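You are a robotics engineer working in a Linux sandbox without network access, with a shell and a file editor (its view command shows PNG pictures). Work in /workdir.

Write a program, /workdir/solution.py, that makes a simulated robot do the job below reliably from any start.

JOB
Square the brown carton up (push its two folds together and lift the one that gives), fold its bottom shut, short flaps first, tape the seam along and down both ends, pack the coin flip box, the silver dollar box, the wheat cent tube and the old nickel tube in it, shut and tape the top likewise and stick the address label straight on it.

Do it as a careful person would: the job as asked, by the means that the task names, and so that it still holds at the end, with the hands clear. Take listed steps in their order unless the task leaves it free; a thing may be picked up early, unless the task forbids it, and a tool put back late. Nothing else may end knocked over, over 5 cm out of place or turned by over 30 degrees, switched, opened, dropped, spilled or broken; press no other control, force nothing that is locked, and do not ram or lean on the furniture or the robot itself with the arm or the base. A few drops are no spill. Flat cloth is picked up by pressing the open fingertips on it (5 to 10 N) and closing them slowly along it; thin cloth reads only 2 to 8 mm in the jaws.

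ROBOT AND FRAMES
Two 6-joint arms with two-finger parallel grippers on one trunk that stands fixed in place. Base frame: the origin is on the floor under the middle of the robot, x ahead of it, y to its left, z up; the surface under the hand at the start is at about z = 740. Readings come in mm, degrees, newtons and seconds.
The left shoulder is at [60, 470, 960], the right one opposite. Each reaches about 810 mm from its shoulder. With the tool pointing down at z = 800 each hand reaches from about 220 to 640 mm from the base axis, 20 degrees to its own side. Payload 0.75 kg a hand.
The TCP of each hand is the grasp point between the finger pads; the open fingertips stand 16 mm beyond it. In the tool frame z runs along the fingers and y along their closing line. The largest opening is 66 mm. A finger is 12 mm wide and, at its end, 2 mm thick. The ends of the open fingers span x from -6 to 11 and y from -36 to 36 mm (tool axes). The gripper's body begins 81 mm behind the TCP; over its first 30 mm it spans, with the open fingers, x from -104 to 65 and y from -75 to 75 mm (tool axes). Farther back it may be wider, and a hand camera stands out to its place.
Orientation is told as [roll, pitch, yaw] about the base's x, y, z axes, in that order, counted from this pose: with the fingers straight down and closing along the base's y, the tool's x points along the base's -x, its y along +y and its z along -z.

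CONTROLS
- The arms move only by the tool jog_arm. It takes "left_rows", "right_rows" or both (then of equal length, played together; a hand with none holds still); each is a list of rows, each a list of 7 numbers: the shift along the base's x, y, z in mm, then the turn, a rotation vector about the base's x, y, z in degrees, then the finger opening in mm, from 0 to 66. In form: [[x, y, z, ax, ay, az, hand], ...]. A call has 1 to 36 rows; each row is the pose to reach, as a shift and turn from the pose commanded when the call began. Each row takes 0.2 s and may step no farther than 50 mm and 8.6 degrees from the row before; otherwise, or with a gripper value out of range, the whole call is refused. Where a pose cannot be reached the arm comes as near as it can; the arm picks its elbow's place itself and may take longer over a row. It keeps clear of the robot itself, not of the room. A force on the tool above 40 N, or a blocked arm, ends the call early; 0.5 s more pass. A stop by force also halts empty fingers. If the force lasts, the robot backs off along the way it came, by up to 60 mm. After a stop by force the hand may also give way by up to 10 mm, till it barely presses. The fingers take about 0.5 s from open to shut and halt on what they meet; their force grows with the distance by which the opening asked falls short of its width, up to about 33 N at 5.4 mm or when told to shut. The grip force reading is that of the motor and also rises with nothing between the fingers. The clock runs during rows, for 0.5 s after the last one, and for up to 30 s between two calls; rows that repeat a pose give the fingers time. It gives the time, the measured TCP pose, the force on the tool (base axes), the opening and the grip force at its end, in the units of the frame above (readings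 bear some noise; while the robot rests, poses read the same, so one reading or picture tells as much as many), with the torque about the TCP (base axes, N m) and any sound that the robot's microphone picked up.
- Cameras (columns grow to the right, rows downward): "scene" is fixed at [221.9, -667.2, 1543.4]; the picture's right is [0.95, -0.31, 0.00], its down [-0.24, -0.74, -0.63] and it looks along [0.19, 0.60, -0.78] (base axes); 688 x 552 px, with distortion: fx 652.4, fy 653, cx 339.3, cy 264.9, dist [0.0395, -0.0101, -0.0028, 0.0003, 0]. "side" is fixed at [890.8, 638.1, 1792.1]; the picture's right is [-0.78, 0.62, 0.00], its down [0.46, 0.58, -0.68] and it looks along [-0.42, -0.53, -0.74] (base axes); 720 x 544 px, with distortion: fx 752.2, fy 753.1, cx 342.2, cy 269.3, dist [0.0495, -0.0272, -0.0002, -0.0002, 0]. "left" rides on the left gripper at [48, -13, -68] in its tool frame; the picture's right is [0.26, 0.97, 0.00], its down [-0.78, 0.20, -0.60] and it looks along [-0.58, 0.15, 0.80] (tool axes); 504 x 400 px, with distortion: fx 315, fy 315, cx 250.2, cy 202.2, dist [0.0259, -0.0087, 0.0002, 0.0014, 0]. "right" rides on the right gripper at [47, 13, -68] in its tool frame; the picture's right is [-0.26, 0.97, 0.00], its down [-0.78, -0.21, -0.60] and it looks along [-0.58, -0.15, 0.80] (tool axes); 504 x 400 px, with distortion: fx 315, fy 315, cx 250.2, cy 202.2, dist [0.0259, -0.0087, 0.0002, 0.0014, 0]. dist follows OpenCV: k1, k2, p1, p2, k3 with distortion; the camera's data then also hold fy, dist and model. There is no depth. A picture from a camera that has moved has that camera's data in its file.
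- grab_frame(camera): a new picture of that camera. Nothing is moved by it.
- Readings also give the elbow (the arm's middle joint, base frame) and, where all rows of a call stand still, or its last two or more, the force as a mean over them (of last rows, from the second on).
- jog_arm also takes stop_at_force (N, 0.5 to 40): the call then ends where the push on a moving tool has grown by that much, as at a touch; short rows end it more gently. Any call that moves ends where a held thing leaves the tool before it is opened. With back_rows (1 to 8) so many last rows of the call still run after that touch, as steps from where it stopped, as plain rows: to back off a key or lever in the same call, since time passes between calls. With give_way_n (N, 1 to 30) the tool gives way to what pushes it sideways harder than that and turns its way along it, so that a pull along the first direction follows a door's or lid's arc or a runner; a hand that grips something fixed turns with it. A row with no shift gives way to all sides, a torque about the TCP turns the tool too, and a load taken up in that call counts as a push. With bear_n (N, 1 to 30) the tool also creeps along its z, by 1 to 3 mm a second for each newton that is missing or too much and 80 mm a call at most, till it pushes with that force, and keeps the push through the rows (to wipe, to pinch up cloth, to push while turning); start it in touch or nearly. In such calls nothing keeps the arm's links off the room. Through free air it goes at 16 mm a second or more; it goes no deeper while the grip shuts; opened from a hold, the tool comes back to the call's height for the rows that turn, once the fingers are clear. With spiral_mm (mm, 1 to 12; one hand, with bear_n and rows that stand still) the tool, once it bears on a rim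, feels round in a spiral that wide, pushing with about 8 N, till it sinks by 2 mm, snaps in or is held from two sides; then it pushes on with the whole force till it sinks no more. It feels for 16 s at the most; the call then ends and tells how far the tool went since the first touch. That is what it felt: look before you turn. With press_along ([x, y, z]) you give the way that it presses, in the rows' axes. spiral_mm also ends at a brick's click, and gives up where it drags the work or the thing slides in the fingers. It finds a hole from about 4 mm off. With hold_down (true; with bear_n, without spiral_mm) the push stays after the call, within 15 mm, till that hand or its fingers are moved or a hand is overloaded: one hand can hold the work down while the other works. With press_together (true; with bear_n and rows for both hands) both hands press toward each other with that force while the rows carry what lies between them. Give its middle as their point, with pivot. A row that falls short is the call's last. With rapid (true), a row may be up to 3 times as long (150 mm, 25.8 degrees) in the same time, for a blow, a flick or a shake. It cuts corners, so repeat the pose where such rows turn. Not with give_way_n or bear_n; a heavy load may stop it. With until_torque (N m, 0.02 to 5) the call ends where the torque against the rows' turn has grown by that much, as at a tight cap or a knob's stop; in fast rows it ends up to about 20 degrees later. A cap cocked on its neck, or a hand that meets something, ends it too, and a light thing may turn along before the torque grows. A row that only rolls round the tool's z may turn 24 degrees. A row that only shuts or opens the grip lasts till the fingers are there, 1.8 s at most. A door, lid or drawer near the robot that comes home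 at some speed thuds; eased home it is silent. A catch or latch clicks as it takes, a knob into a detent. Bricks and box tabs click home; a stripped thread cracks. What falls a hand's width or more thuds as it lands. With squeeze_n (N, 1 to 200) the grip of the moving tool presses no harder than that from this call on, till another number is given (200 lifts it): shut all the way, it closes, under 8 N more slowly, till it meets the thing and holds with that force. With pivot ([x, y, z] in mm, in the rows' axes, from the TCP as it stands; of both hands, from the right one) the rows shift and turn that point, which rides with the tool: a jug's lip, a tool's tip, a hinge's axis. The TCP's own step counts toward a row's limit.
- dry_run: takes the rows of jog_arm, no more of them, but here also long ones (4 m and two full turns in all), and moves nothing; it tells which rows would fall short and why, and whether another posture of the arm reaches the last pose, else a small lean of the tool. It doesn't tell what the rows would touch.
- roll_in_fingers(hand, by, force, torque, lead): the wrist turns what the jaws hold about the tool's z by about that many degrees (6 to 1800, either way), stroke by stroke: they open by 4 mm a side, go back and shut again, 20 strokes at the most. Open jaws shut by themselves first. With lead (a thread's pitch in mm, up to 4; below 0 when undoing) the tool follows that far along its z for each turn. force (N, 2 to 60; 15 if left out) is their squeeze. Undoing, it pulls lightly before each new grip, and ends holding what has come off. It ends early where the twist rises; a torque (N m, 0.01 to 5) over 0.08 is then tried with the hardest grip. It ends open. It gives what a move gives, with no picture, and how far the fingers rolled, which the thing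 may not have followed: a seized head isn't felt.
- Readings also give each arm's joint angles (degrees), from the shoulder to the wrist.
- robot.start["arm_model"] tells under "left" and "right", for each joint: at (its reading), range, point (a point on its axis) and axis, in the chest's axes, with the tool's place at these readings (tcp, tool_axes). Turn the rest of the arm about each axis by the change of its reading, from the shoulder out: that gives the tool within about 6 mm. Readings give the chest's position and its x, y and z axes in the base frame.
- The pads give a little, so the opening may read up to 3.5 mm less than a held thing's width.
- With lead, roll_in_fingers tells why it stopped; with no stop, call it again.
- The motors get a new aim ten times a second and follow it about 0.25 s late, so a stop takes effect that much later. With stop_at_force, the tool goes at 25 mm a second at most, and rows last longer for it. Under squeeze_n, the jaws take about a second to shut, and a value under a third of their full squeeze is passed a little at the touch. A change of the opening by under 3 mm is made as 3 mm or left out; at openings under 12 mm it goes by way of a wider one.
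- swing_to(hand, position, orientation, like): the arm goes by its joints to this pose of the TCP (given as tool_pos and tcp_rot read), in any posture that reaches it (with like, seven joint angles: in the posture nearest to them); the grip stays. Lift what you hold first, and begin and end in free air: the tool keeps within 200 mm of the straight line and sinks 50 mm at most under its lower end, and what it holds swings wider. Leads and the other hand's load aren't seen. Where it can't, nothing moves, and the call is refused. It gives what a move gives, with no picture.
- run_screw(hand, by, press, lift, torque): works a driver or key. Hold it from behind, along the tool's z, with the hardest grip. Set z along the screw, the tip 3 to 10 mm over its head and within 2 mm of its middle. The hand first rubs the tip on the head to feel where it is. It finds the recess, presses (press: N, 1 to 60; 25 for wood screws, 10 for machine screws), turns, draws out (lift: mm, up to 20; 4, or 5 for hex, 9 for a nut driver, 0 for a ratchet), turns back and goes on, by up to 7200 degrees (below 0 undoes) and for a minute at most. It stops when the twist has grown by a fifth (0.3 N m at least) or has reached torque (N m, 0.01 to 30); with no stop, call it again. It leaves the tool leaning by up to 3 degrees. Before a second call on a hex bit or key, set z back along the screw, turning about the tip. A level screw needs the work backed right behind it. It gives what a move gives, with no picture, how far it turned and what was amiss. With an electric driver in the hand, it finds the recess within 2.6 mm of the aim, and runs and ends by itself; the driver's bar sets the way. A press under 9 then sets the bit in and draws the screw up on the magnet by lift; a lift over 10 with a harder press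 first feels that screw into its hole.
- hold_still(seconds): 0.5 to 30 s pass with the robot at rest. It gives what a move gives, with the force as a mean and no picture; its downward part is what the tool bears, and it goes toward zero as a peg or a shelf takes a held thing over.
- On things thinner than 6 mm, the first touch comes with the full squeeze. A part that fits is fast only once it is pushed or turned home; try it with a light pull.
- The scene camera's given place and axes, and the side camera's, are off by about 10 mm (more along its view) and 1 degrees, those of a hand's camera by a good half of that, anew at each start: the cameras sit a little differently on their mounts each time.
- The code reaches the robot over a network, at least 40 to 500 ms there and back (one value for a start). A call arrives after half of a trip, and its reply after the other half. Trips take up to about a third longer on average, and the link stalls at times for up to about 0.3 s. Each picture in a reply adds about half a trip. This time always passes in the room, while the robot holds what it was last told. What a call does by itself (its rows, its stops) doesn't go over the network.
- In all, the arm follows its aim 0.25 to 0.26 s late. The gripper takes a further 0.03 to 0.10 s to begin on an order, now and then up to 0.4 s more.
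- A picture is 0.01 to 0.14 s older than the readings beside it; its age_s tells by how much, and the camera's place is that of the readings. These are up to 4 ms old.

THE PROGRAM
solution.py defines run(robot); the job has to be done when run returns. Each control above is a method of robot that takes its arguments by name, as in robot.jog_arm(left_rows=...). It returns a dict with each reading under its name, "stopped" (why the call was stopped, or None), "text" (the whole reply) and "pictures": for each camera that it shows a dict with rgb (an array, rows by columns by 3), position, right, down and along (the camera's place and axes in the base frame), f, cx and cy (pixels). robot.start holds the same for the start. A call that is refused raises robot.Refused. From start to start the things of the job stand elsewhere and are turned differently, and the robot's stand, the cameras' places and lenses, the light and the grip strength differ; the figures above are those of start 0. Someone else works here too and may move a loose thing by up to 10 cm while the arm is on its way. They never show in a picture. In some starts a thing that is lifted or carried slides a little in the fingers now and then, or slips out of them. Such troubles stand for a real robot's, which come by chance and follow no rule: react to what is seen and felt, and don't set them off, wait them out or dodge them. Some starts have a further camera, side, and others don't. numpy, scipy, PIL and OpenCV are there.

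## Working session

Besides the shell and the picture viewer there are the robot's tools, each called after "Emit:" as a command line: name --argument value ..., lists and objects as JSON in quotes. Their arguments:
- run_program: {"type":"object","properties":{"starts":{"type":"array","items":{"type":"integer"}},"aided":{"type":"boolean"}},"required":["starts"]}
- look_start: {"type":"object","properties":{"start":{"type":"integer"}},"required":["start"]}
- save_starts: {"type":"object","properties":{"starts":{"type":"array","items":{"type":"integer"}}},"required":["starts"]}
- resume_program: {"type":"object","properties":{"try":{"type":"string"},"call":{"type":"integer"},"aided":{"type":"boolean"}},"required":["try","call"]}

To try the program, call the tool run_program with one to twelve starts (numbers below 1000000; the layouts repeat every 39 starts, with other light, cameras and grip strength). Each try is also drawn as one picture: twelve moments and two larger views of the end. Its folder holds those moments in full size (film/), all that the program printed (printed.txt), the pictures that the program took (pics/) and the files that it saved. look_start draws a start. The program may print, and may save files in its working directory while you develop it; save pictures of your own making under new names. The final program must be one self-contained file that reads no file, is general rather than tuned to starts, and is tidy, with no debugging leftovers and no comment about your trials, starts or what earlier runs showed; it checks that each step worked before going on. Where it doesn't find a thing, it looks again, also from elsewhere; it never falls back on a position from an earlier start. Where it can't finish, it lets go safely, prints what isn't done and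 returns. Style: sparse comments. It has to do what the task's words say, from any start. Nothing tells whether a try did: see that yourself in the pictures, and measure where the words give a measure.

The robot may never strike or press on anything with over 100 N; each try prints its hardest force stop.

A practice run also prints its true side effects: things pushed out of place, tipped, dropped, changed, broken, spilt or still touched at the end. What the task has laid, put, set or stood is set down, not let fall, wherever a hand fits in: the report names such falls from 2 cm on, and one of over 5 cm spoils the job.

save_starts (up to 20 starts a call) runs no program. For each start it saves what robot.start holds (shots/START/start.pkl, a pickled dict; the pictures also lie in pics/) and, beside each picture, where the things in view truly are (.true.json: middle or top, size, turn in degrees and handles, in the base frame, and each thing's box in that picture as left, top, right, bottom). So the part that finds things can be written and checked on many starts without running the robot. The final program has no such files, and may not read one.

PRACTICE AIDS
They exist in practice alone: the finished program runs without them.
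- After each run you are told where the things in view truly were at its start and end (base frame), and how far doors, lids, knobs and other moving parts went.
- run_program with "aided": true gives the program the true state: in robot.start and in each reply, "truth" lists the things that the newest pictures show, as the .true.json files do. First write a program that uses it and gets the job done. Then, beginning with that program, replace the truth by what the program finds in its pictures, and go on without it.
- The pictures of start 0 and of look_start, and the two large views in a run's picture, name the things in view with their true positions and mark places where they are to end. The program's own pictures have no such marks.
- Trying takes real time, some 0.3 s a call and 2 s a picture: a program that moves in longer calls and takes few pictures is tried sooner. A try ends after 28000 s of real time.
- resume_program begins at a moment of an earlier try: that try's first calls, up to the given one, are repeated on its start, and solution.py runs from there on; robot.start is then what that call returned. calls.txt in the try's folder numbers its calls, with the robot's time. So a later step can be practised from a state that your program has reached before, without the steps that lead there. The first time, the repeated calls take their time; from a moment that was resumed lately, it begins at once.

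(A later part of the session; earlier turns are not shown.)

View /workdir/v/a.jpg

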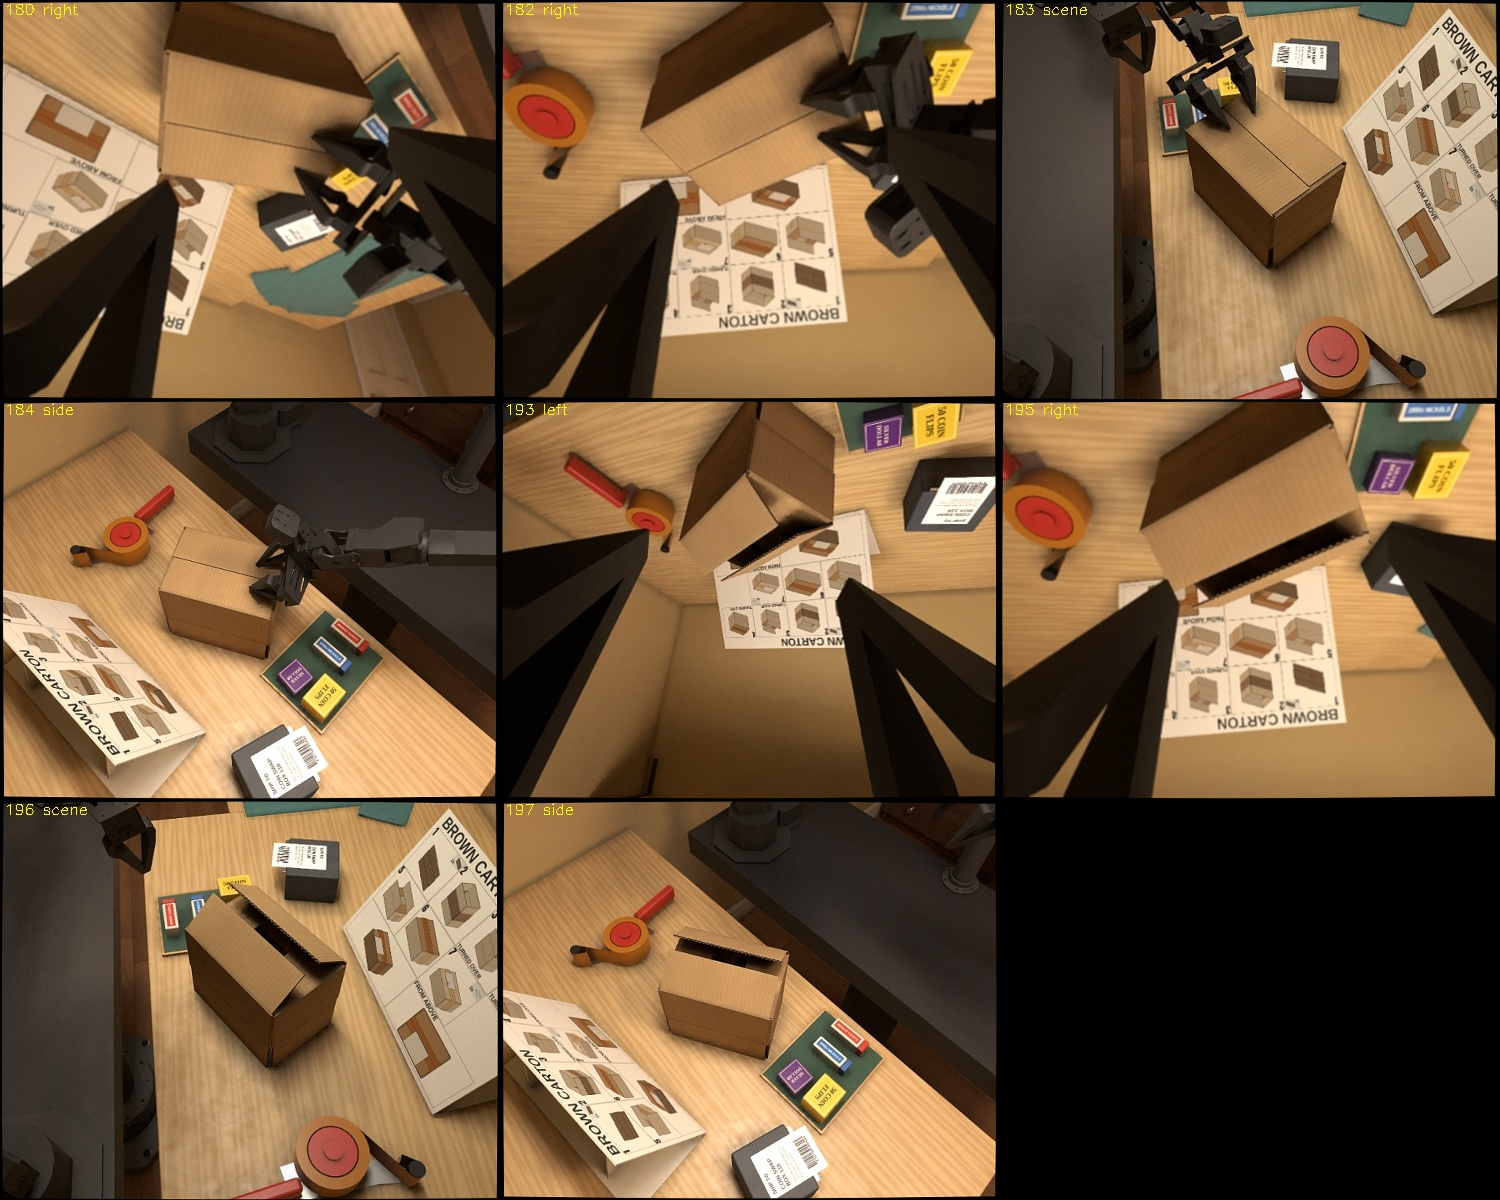

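```bash
cd /workdir; ls; wc -l src/*; cat src/a_base.py
```

```text
dev
pics
runs
shots
solution.py
src
start0
tools
v
   458 src/a_base.py
   202 src/b_see.py
   263 src/c_fit.py
   305 src/d_ways.py
   214 src/e_plan.py
   301 src/f_job.py
   586 src/g_job.py
  2329 total
"""Makes up the carton, packs it, tapes it shut and labels it. Units: mm, degrees, newtons."""
from collections import namedtuple
from contextlib import suppress

import cv2
import numpy as np
from scipy.spatial.transform import Rotation

TABLE = 740.0
DEG = np.pi / 180
X, Y, Z = np.eye(3)
NONE = np.zeros(3)


class Failed(Exception):
    """A step did not come off."""


class Slipped(Failed):
    """What a hand held has left it."""


# ---------------------------------------------------------------- geometry

def vec(*values):
    return np.array(values, float)


def norm(v):
    return np.linalg.norm(v, axis=-1)


def unit(v):
    return v / norm(v)[..., None]


def sin(a):
    return np.sin(a * DEG)


def cos(a):
    return np.cos(a * DEG)


def wrap(a, period=360):
    return (a + period / 2) % period - period / 2


def heading(azimuth):
    return vec(cos(azimuth), sin(azimuth), 0)


def azimuth_of(v):
    return np.arctan2(v[1], v[0]) / DEG


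def level(p, z=0.0):
    return vec(p[0], p[1], z)


def about(axis, angle):
    """Rotation about the x (0), y (1) or z (2) axis; the angle may be an array."""
    i, j = (axis + 1) % 3, (axis + 2) % 3
    R = np.zeros(np.shape(angle) + (3, 3))
    R[..., axis, axis] = 1
    R[..., i, i] = R[..., j, j] = cos(angle)
    R[..., j, i] = sin(angle)
    R[..., i, j] = -sin(angle)
    return R


def turned(v):
    return Rotation.from_rotvec(v, degrees=True).as_matrix()


def turn_of(R):
    return Rotation.from_matrix(R).as_rotvec(degrees=True)


def pointing(z, y):
    """Tool axes with the fingers along z, closing along y."""
    z = unit(z)
    y = unit(y - z * (z @ y))
    return np.stack([np.cross(y, z), y, z], 1)


def leaning(azimuth, tilt, spin=0):
    """Tool axes with the fingers tilted from straight down toward an azimuth."""
    return about(2, azimuth) @ about(1, 180 - tilt) @ about(2, spin)


Block = namedtuple('Block', 'centre axes half')


def block(foot, azimuth, size):
    """An upright cuboid, given by the middle of its underside."""
    return Block(foot + size[2] / 2 * Z, about(2, azimuth), vec(*size) / 2)


# ---------------------------------------------------------------- arms

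DOWN = leaning(0, 0)
OPEN = 66.0
TIP = vec(-5, 0, 16)
RANGES = np.array([(-175, 175), (-104, 70), (20, 178), (-175, 175), (6, 126), (-175, 175)], float)
UPPER_ARM, FOREARM, HAND = vec(60, 0, 300), 300.0, 200.0
SAG = vec(.13, .13, .1, .65, .42, 1.8)  # degrees for each N m of the arm's own weight
GIVE = vec(.76, .21, .21, .9, .43, 2)  # degrees for each N m that the tool is to exert
STICTION = vec(.07, .14, .1, .12, .14, .18)
PARKED = {'left': vec(-8, -9, 89, -3, 85, 70), 'right': vec(-17, -27, 116, 13, 70, -110)}
FINGER_BALLS = 10
NOTHING = np.zeros((0, 4))

# A pose of the tool with its opening and the force (or force and torque) that it is to exert.
Way = namedtuple('Way', 'p R width push', defaults=(None, NONE))


def touch(point, R, width=0, push=NONE, tip=TIP):
    return Way(point - R @ tip, R, width, push)


def leading_tip(R):
    """The higher corner of the shut fingers' end, which goes ahead when they lean."""
    return vec(1 + 6 * np.sign(R[2, 0]), 0, 16)


def shifted(way, by, **changes):
    return way._replace(p=way.p + by, **changes)


def wrench(push):
    return np.r_[push, np.zeros(6 - len(push))]


def slack(q):
    """Degrees left to the nearest joint limit or singular posture."""
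    if q is None:
        return -99.0
    return min((q - RANGES[:, 0]).min(), (RANGES[:, 1] - q).min())


class Arm:
    def __init__(self, name, side, reply):
        self.name, self.side = name, side
        self.shoulder = vec(60, 470 * side, 960)
        self.mirror = vec(-side, 1, 1, -side, 1, -side)
        self.offset = np.zeros(6)  # true less read joint angles
        self.held, self.grasped = NOTHING, 0  # balls round what is carried, in tool axes, and its width
        self.width = OPEN
        self.idle = True  # free to make room for the other arm
        self.take(reply)
        self.rest_here()

    def take(self, reply):
        self.opening = reply[self.name + '_width']
        self.read_pose = (vec(*reply[self.name + '_tool_pos']),
                          Rotation.from_euler('xyz', reply[self.name + '_tcp_rot'], degrees=True).as_matrix() @ DOWN)
        q = np.delete(reply[self.name + '_joint angles'], 2) * self.mirror
        finer = self.solve(*self.read_pose)
        self.read = finer if finer is not None and abs(finer - q).max() < 0.4 else q

    def rest_here(self):
        self.sense, self.trim, self.push = np.zeros((3, 6))
        self.goal, self.sent = self.q, self.aim(self.q, self.sense, self.push)
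        self.in_step = False  # whether the commanded pose is known exactly

    @property
    def q(self):
        return self.read + self.offset

    @property
    def pose(self):
        return self.links(self.q)[:2]

    @property
    def way(self):
        return Way(*self.links(self.goal)[:2], self.width, self.push)

    @property
    def tip(self):
        p, R = self.pose
        return p + R @ leading_tip(R)

    def links(self, q):
        """Tool point, tool axes, elbow, wrist and joint axes for one or many postures."""
        R, axes = np.eye(3), []
        for joint, axis in enumerate((2, 1, 1, 2, 1, 2)):
            R = R @ about(axis, q[..., joint])
            axes.append(R[..., axis])
            if joint == 1:
                elbow = self.shoulder + R @ UPPER_ARM
        wrist = elbow + FOREARM * axes[3]
        return wrist + HAND * axes[5], R, elbow, wrist, np.array(axes)

    def solve(self, p, R):
        w = p - HAND * R[:, 2] - self.shoulder
        upper, crank = norm(UPPER_ARM), np.arctan2(UPPER_ARM[0], UPPER_ARM[2]) / DEG
        c = (w @ w - upper ** 2 - FOREARM ** 2) / (2 * upper * FOREARM)
        if abs(c) > 1:
            return None
        elbow = np.arccos(c) / DEG
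        rise = (np.arctan2(norm(w[:2]), w[2]) - np.arctan2(FOREARM * sin(elbow), upper + FOREARM * c)) / DEG
        M = (about(2, azimuth_of(w)) @ about(1, rise + elbow)).T @ R
        return vec(azimuth_of(w), rise - crank, elbow + crank, azimuth_of(M[:, 2]),
                   np.arccos(np.clip(M[2, 2], -1, 1)) / DEG, azimuth_of(vec(-M[2, 0], M[2, 1])))

    def weight(self, q):
        """Torques of the arm's own weight on its joints."""
        _, R, elbow, wrist, axes = self.links(q)
        pivots = np.array([self.shoulder] * 2 + [elbow] + [wrist] * 3)
        masses = ((1, .8, self.shoulder + .68 * (elbow - self.shoulder)), (2, .8, elbow + .35 * (wrist - elbow)),
                  (3, .12, elbow + .85 * (wrist - elbow)), (4, .3, wrist + 40 * R[:, 2]),
                  (5, .75, wrist + R @ vec(-12, 0, 100)))
        return sum((np.arange(6) <= joint) * (np.cross(at - pivots, -9.81e-3 * kg * Z) * axes).sum(1)
                   for joint, kg, at in masses)

    def aim(self, q, sense, push):
        """What to command so that the soft, sticky joints come to q while the tool exerts a push."""
        p, _, elbow, wrist, axes = self.links(q)
        exerted = (np.cross(axes, p - np.array([self.shoulder] * 2 + [elbow] + [wrist] * 3)) @ push[:3]
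                   + axes @ push[3:]) / 1000
        weight = self.weight(q)
        friction = STICTION + .07 * abs(weight) * vec(0, 1, 1, 0, 0, 0)
        return q + self.trim - self.offset - SAG * weight + GIVE * exerted + sense * friction

    def balls(self, q, width, loaded=True):
        """Centres and radii of balls that cover the fingers, the hand, its load and the arm."""
        fingers = [(x, s * (width / 2 + y), z, r) for s in (-1, 1) for x, y, z, r in
                   ((1, 1, 10, 7), (2, 3, -5, 11), (1, 6, -25, 18), (-14, 10, -52, 18), (16, 10, -52, 18))]
        body = [(0, s * (width / 2 + 14), -74, 22) for s in (-1, 1)]
        body += [(x, y, -97, 21) for x in (-10, 10) for y in (-60, -30, 0, 30, 60)]
        body += [(-13, 0, -125, 32), (-86, -6, -125, 30), (-86, 6, -125, 30), (-55, 0, -132, 22),
                 (53, -13 * self.side, -92, 16), (0, 0, -160, 36), (0, 0, -200, 38)]
        local = np.vstack([fingers, body, self.held[:None if loaded else 0]])
        p, R, elbow, wrist, _ = self.links(q)
        along = vec(0, .2, .4, .6, .8)[:, None]
        centres = [p[..., None, :] + local[:, :3] @ np.swapaxes(R, -1, -2),
                   elbow[..., None, :] + along * (wrist - elbow)[..., None, :],
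                   self.shoulder + (along + .1) * (elbow - self.shoulder)[..., None, :]]
        return np.concatenate(centres, -2), np.r_[local[:, 3], 52, 46, 40, 36, 38, [44] * 5]


class Rig:
    """Both arms, and the blocks that they have to keep clear of."""

    def __init__(self, robot):
        self.robot = robot
        self.left, self.right = Arm('left', 1, robot.start), Arm('right', -1, robot.start)
        self.arms = (self.left, self.right)
        self.heard = ''
        self.chance = np.random.default_rng(0)
        self.things = {'table': [block(vec(600, 0, TABLE - 200), 0, (1200, 2400, 200))],
                       'room': [block(vec(-50, 0, 635), 0, (450, 1300, 200)),
                                block(vec(400, -1000, 600), 0, (1600, 360, 1200))]}

    def call(self, control, **arguments):
        try:
            reply = getattr(self.robot, control)(**arguments)
        except self.robot.Refused as refusal:
            raise Failed(f'{control} was refused: {refusal}')
        if 'left_tool_pos' in reply:
            for arm in self.arms:
                arm.take(reply)
        self.heard += reply.get('heard') or ''
        return reply

    def other(self, arm):
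        return self.right if arm is self.left else self.left

    def gaps(self, points, ignore=()):
        """Signed distance from each point to the nearest thing."""
        centre, axes, half = map(np.array, zip(*[b for name, blocks in self.things.items() if name not in ignore
                                                 for b in blocks]))
        local = (points @ np.hstack(axes)).reshape(points.shape[:-1] + (-1, 3)) - (centre[:, None] @ axes)[:, 0]
        d = abs(local) - half
        return (norm(np.maximum(d, 0)) + np.minimum(d.max(-1), 0)).min(-1)

    def room(self, arm, postures, width, ignore=(), fingers=True, alone=False):
        """Least distance from the arm to anything else, for each posture."""
        centres, radii = arm.balls(postures, width)
        free = (self.gaps(centres, ignore) - radii)[:, 0 if fingers else FINGER_BALLS:-5].min(1)
        return free if alone else np.minimum(free, self.apart(arm, postures) - 20)

    def apart(self, arm, postures):
        """Least distance to the other arm, for each posture."""
        other = self.other(arm)
        (centres, radii), (theirs, sizes) = arm.balls(postures, arm.width), other.balls(other.goal, other.width)
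        return (norm(centres[..., None, :] - theirs) - sizes - radii[:, None]).min((1, 2))

    def ease(self, arm, ways, ignore=('carton',), fingers=False, held=NOTHING):
        """How comfortably a run of poses can be taken: 1 with room to spare, under 0 not at all."""
        postures = [arm.solve(w.p, w.R) for w in ways]
        least = min(slack(q) for q in postures)
        if least < 0:
            return max(least / 20 - 0.5, -1)
        postures = np.array(postures)
        if any(abs(a - b).max() > 100 + norm(turn_of(v.R @ w.R.T)) for a, b, v, w in zip(postures, postures[1:], ways, ways[1:])):
            return -1.0
        kept, arm.held = arm.held, held
        room = self.room(arm, postures, max(w.width or 0 for w in ways), ignore, fingers, alone=True).min()
        arm.held = kept
        return min(1, least / 10, (postures[:, 2].min() - 22) / 25, room / 20)

    def route(self, arm, target):
        """Postures to pass through on a free way to the target."""
        ends = np.array([arm.goal, target])
        at_ends = self.room(arm, ends, arm.width) - 2

        def spare(stops):
            legs = zip([arm.goal] + stops, stops + [target])
            q = np.vstack([np.linspace(a, b, int(abs(a - b)[:3].max() / 2 + abs(a - b)[3:].max() / 6) + 2)
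                           for a, b in legs])
            gone = np.r_[0, np.cumsum(norm(np.diff(arm.links(q)[0], axis=0)))]
            wanted = np.minimum(25, np.minimum(at_ends[0] + gone / 4, at_ends[1] + (gone[-1] - gone) / 4))
            return (self.room(arm, q, arm.width) - wanted).min()

        def raised(q, by):
            p, R = arm.links(q)[:2]
            return arm.solve(p + by * Z, R)

        tries = [[]] + [[raised(ends.mean(0), by)] for by in (60, 130)]
        tries += [[raised(arm.goal, a), raised(target, b)] for a in (50, 120) for b in (50, 120)]
        best, most = [], -np.inf
        for n in range(700):
            if n < len(tries):
                stops = tries[n]
            else:
                base = best if len(best) == 2 and n % 2 else np.linspace(*ends, 4)[1:3] - vec(0, 20, 0, 0, 0, 0)
                spread = vec(12, 12, 15, 30, 20, 40) * self.chance.uniform(0.2, 1.3)
                stops = [q + spread * self.chance.normal(size=6) for q in base]
            if all(slack(q) > 0 for q in stops):
                margin = spare(stops)
                if margin > most:
                    best, most = stops, margin
                if margin >= 0:
                    break
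        if most < -15:
            raise Failed(f'no free way for the {arm.name} arm')
        return best + [target]

    def travel(self, arm, way, rest=0):
        """Goes to a pose through free air."""
        target = way if isinstance(way, np.ndarray) else arm.solve(way.p, way.R)
        if slack(target) < 0:
            raise Failed(f'the {arm.name} arm cannot reach that far')
        if self.other(arm).idle and self.apart(arm, target[None]) < 100:
            self.park(self.other(arm))
        arm.trim = np.zeros(6)
        self.play({arm: self.joint_steps(arm, self.route(arm, target))}, rest)
        if not arm.in_step or norm(arm.pose[0] - arm.way.p) > 9 or abs(arm.q - arm.goal).max() > 20:
            self.swing(arm, arm.goal)

    def park(self, *arms):
        for arm in arms or self.arms:
            if abs(arm.goal - PARKED[arm.name]).max() > 1:
                self.travel(arm, PARKED[arm.name], rest=2)
            arm.idle = True

    def joint_steps(self, arm, stops):
        steps = []
        for a, b in zip([arm.goal] + stops, stops):
            p, R = arm.links(np.linspace(a, b, 21))[:2]
            turn = norm(turn_of(R[1:] @ np.swapaxes(R[:-1], 1, 2))).max()
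            n = int(max(abs(a - b).max() / 8, 20 * turn / 7, 20 * norm(np.diff(p, axis=0)).max() / 35)) + 1
            steps += [(q, arm.width, np.zeros(6)) for q in np.linspace(a, b, n + 1)[1:]]
        return steps

    def move(self, arm, *ways, **options):
        self.move_both({arm: ways}, **options)

    def move_both(self, runs, step=25, turn=6, rest=1, **options):
        """Goes in straight lines from pose to pose, the arms in step with each other."""
        steps = {arm: [] for arm in runs}
        at = {arm: arm.way for arm in runs}
        for ways in zip(*runs.values()):
            to = {arm: Way(w.p, w.R, at[arm].width if w.width is None else w.width, wrench(w.push))
                  for arm, w in zip(runs, ways)}
            n = int(max(max(norm(b.p - a.p) / step, norm(turn_of(b.R @ a.R.T)) / turn, norm((b.push - a.push)[:3]) / 3)
                        for a, b in zip(at.values(), to.values())) + 0.999) or 1
            for arm in runs:
                a, b = at[arm], to[arm]
                for k in np.arange(1, n + 1) / n:
                    q = arm.solve(a.p + k * (b.p - a.p), turned(k * turn_of(b.R @ a.R.T)) @ a.R)
                    if slack(q) < -3 or abs(q - (steps[arm][-1][0] if steps[arm] else arm.goal)).max() > 90:
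                        raise Failed(f'the {arm.name} arm cannot follow that line')
                    steps[arm].append((q, b.width, a.push + k * (b.push - a.push)))
            at = to
        self.play(steps, rest, **options)

    def grip(self, arm, width, **options):
        self.move(arm, arm.way._replace(width=width), rest=2, **options)
        return arm.opening

    def play(self, steps, rest=0, **options):
        """Sends rows of (posture, opening, push), split so that none is too long."""
        count = max(map(len, steps.values())) + rest
        last = {arm: (arm.goal, arm.sense, arm.sent) for arm in steps}
        rows = []
        for i in range(count):
            row, parts = {}, 1
            for arm, run in steps.items():
                q, width, push = run[min(i, len(run) - 1)]
                sense = np.clip(last[arm][1] + (q - last[arm][0]) / 0.15, -1, 1)
                row[arm] = (q, sense, arm.aim(q, sense, push), width, push)
                p, R = arm.links(np.array([last[arm][2], row[arm][2]]))[:2]
                parts = max(parts, int(max(norm(p[1] - p[0]) / 45, norm(turn_of(R[1] @ R[0].T)) / 8)) + 1)
            for k in np.arange(1, parts + 1) / parts:
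                rows.append({arm: (*r[:2], last[arm][2] + k * (r[2] - last[arm][2]), *r[3:]) for arm, r in row.items()})
            last = row
        for first in range(0, len(rows), 36):
            batch = rows[first:first + 36]
            arguments = {}
            for arm in steps:
                p, R = arm.links(np.array([arm.sent] + [row[arm][2] for row in batch]))[:2]
                widths = [row[arm][3] for row in batch]
                arguments[arm.name + '_rows'] = np.c_[p[1:] - p[0], turn_of(R[1:] @ R[0].T), widths].tolist()
            reply = self.call('jog_arm', **arguments, **options)
            for arm in steps:
                arm.goal, arm.sense, arm.sent, arm.width, arm.push = batch[-1][arm]
                arm.idle = False
            self.check(reply, list(steps))

    def check(self, reply, arms):
        """Raises if a move was stopped or fell short, or if a hand has lost its load."""
        stopped = reply['stopped'] or ''
        short = 'out of reach' in reply['text'] and any(norm(arm.pose[0] - arm.way.p) > 15 for arm in arms)
        emptied = [arm for arm in arms if len(arm.held) and (arm.opening < arm.grasped / 2 - 2
                                                              or 'left the tool' in stopped and arm.name in stopped)]
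        for arm in arms if stopped or short else ():
            arm.rest_here()
            if arm.opening > arm.width + 5 and not len(arm.held):
                arm.width = arm.opening
        for arm in emptied:
            arm.held = NOTHING
        if emptied:
            raise Slipped('the load has slipped out of the fingers')
        if stopped or short:
            raise Failed(stopped or 'the arm fell short of its way')

    def swing(self, arm, q):
        """A short move by the joints, after which the commanded pose is known exactly."""
        sense, push = np.sign(q - arm.goal), np.zeros(6)
        sent = arm.aim(q, sense, push)
        p, R = arm.links(sent)[:2]
        self.call('swing_to', hand=arm.name, position=p.tolist(), like=np.insert(sent * arm.mirror, 2, 0).tolist(),
                  orientation=Rotation.from_matrix(R @ DOWN).as_euler('xyz', degrees=True).tolist())
        arm.goal, arm.sense, arm.sent, arm.push, arm.in_step = q, sense, sent, push, True

    def settle(self, arm):
        """Takes out what is left between the wanted and the measured pose."""
        for _ in range(3):
            p, R = arm.pose
            if norm(p - arm.way.p) < 2.5 and norm(turn_of(R @ arm.way.R.T)) < 1.5:
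                return
            short = arm.goal - arm.q
            arm.trim = np.clip(arm.trim + 0.7 * short, -2, 2)
            arm.sense = np.clip(arm.sense + short / 0.3, -1, 1)
            self.play({arm: [(arm.goal, arm.width, arm.push)]}, rest=1)
```

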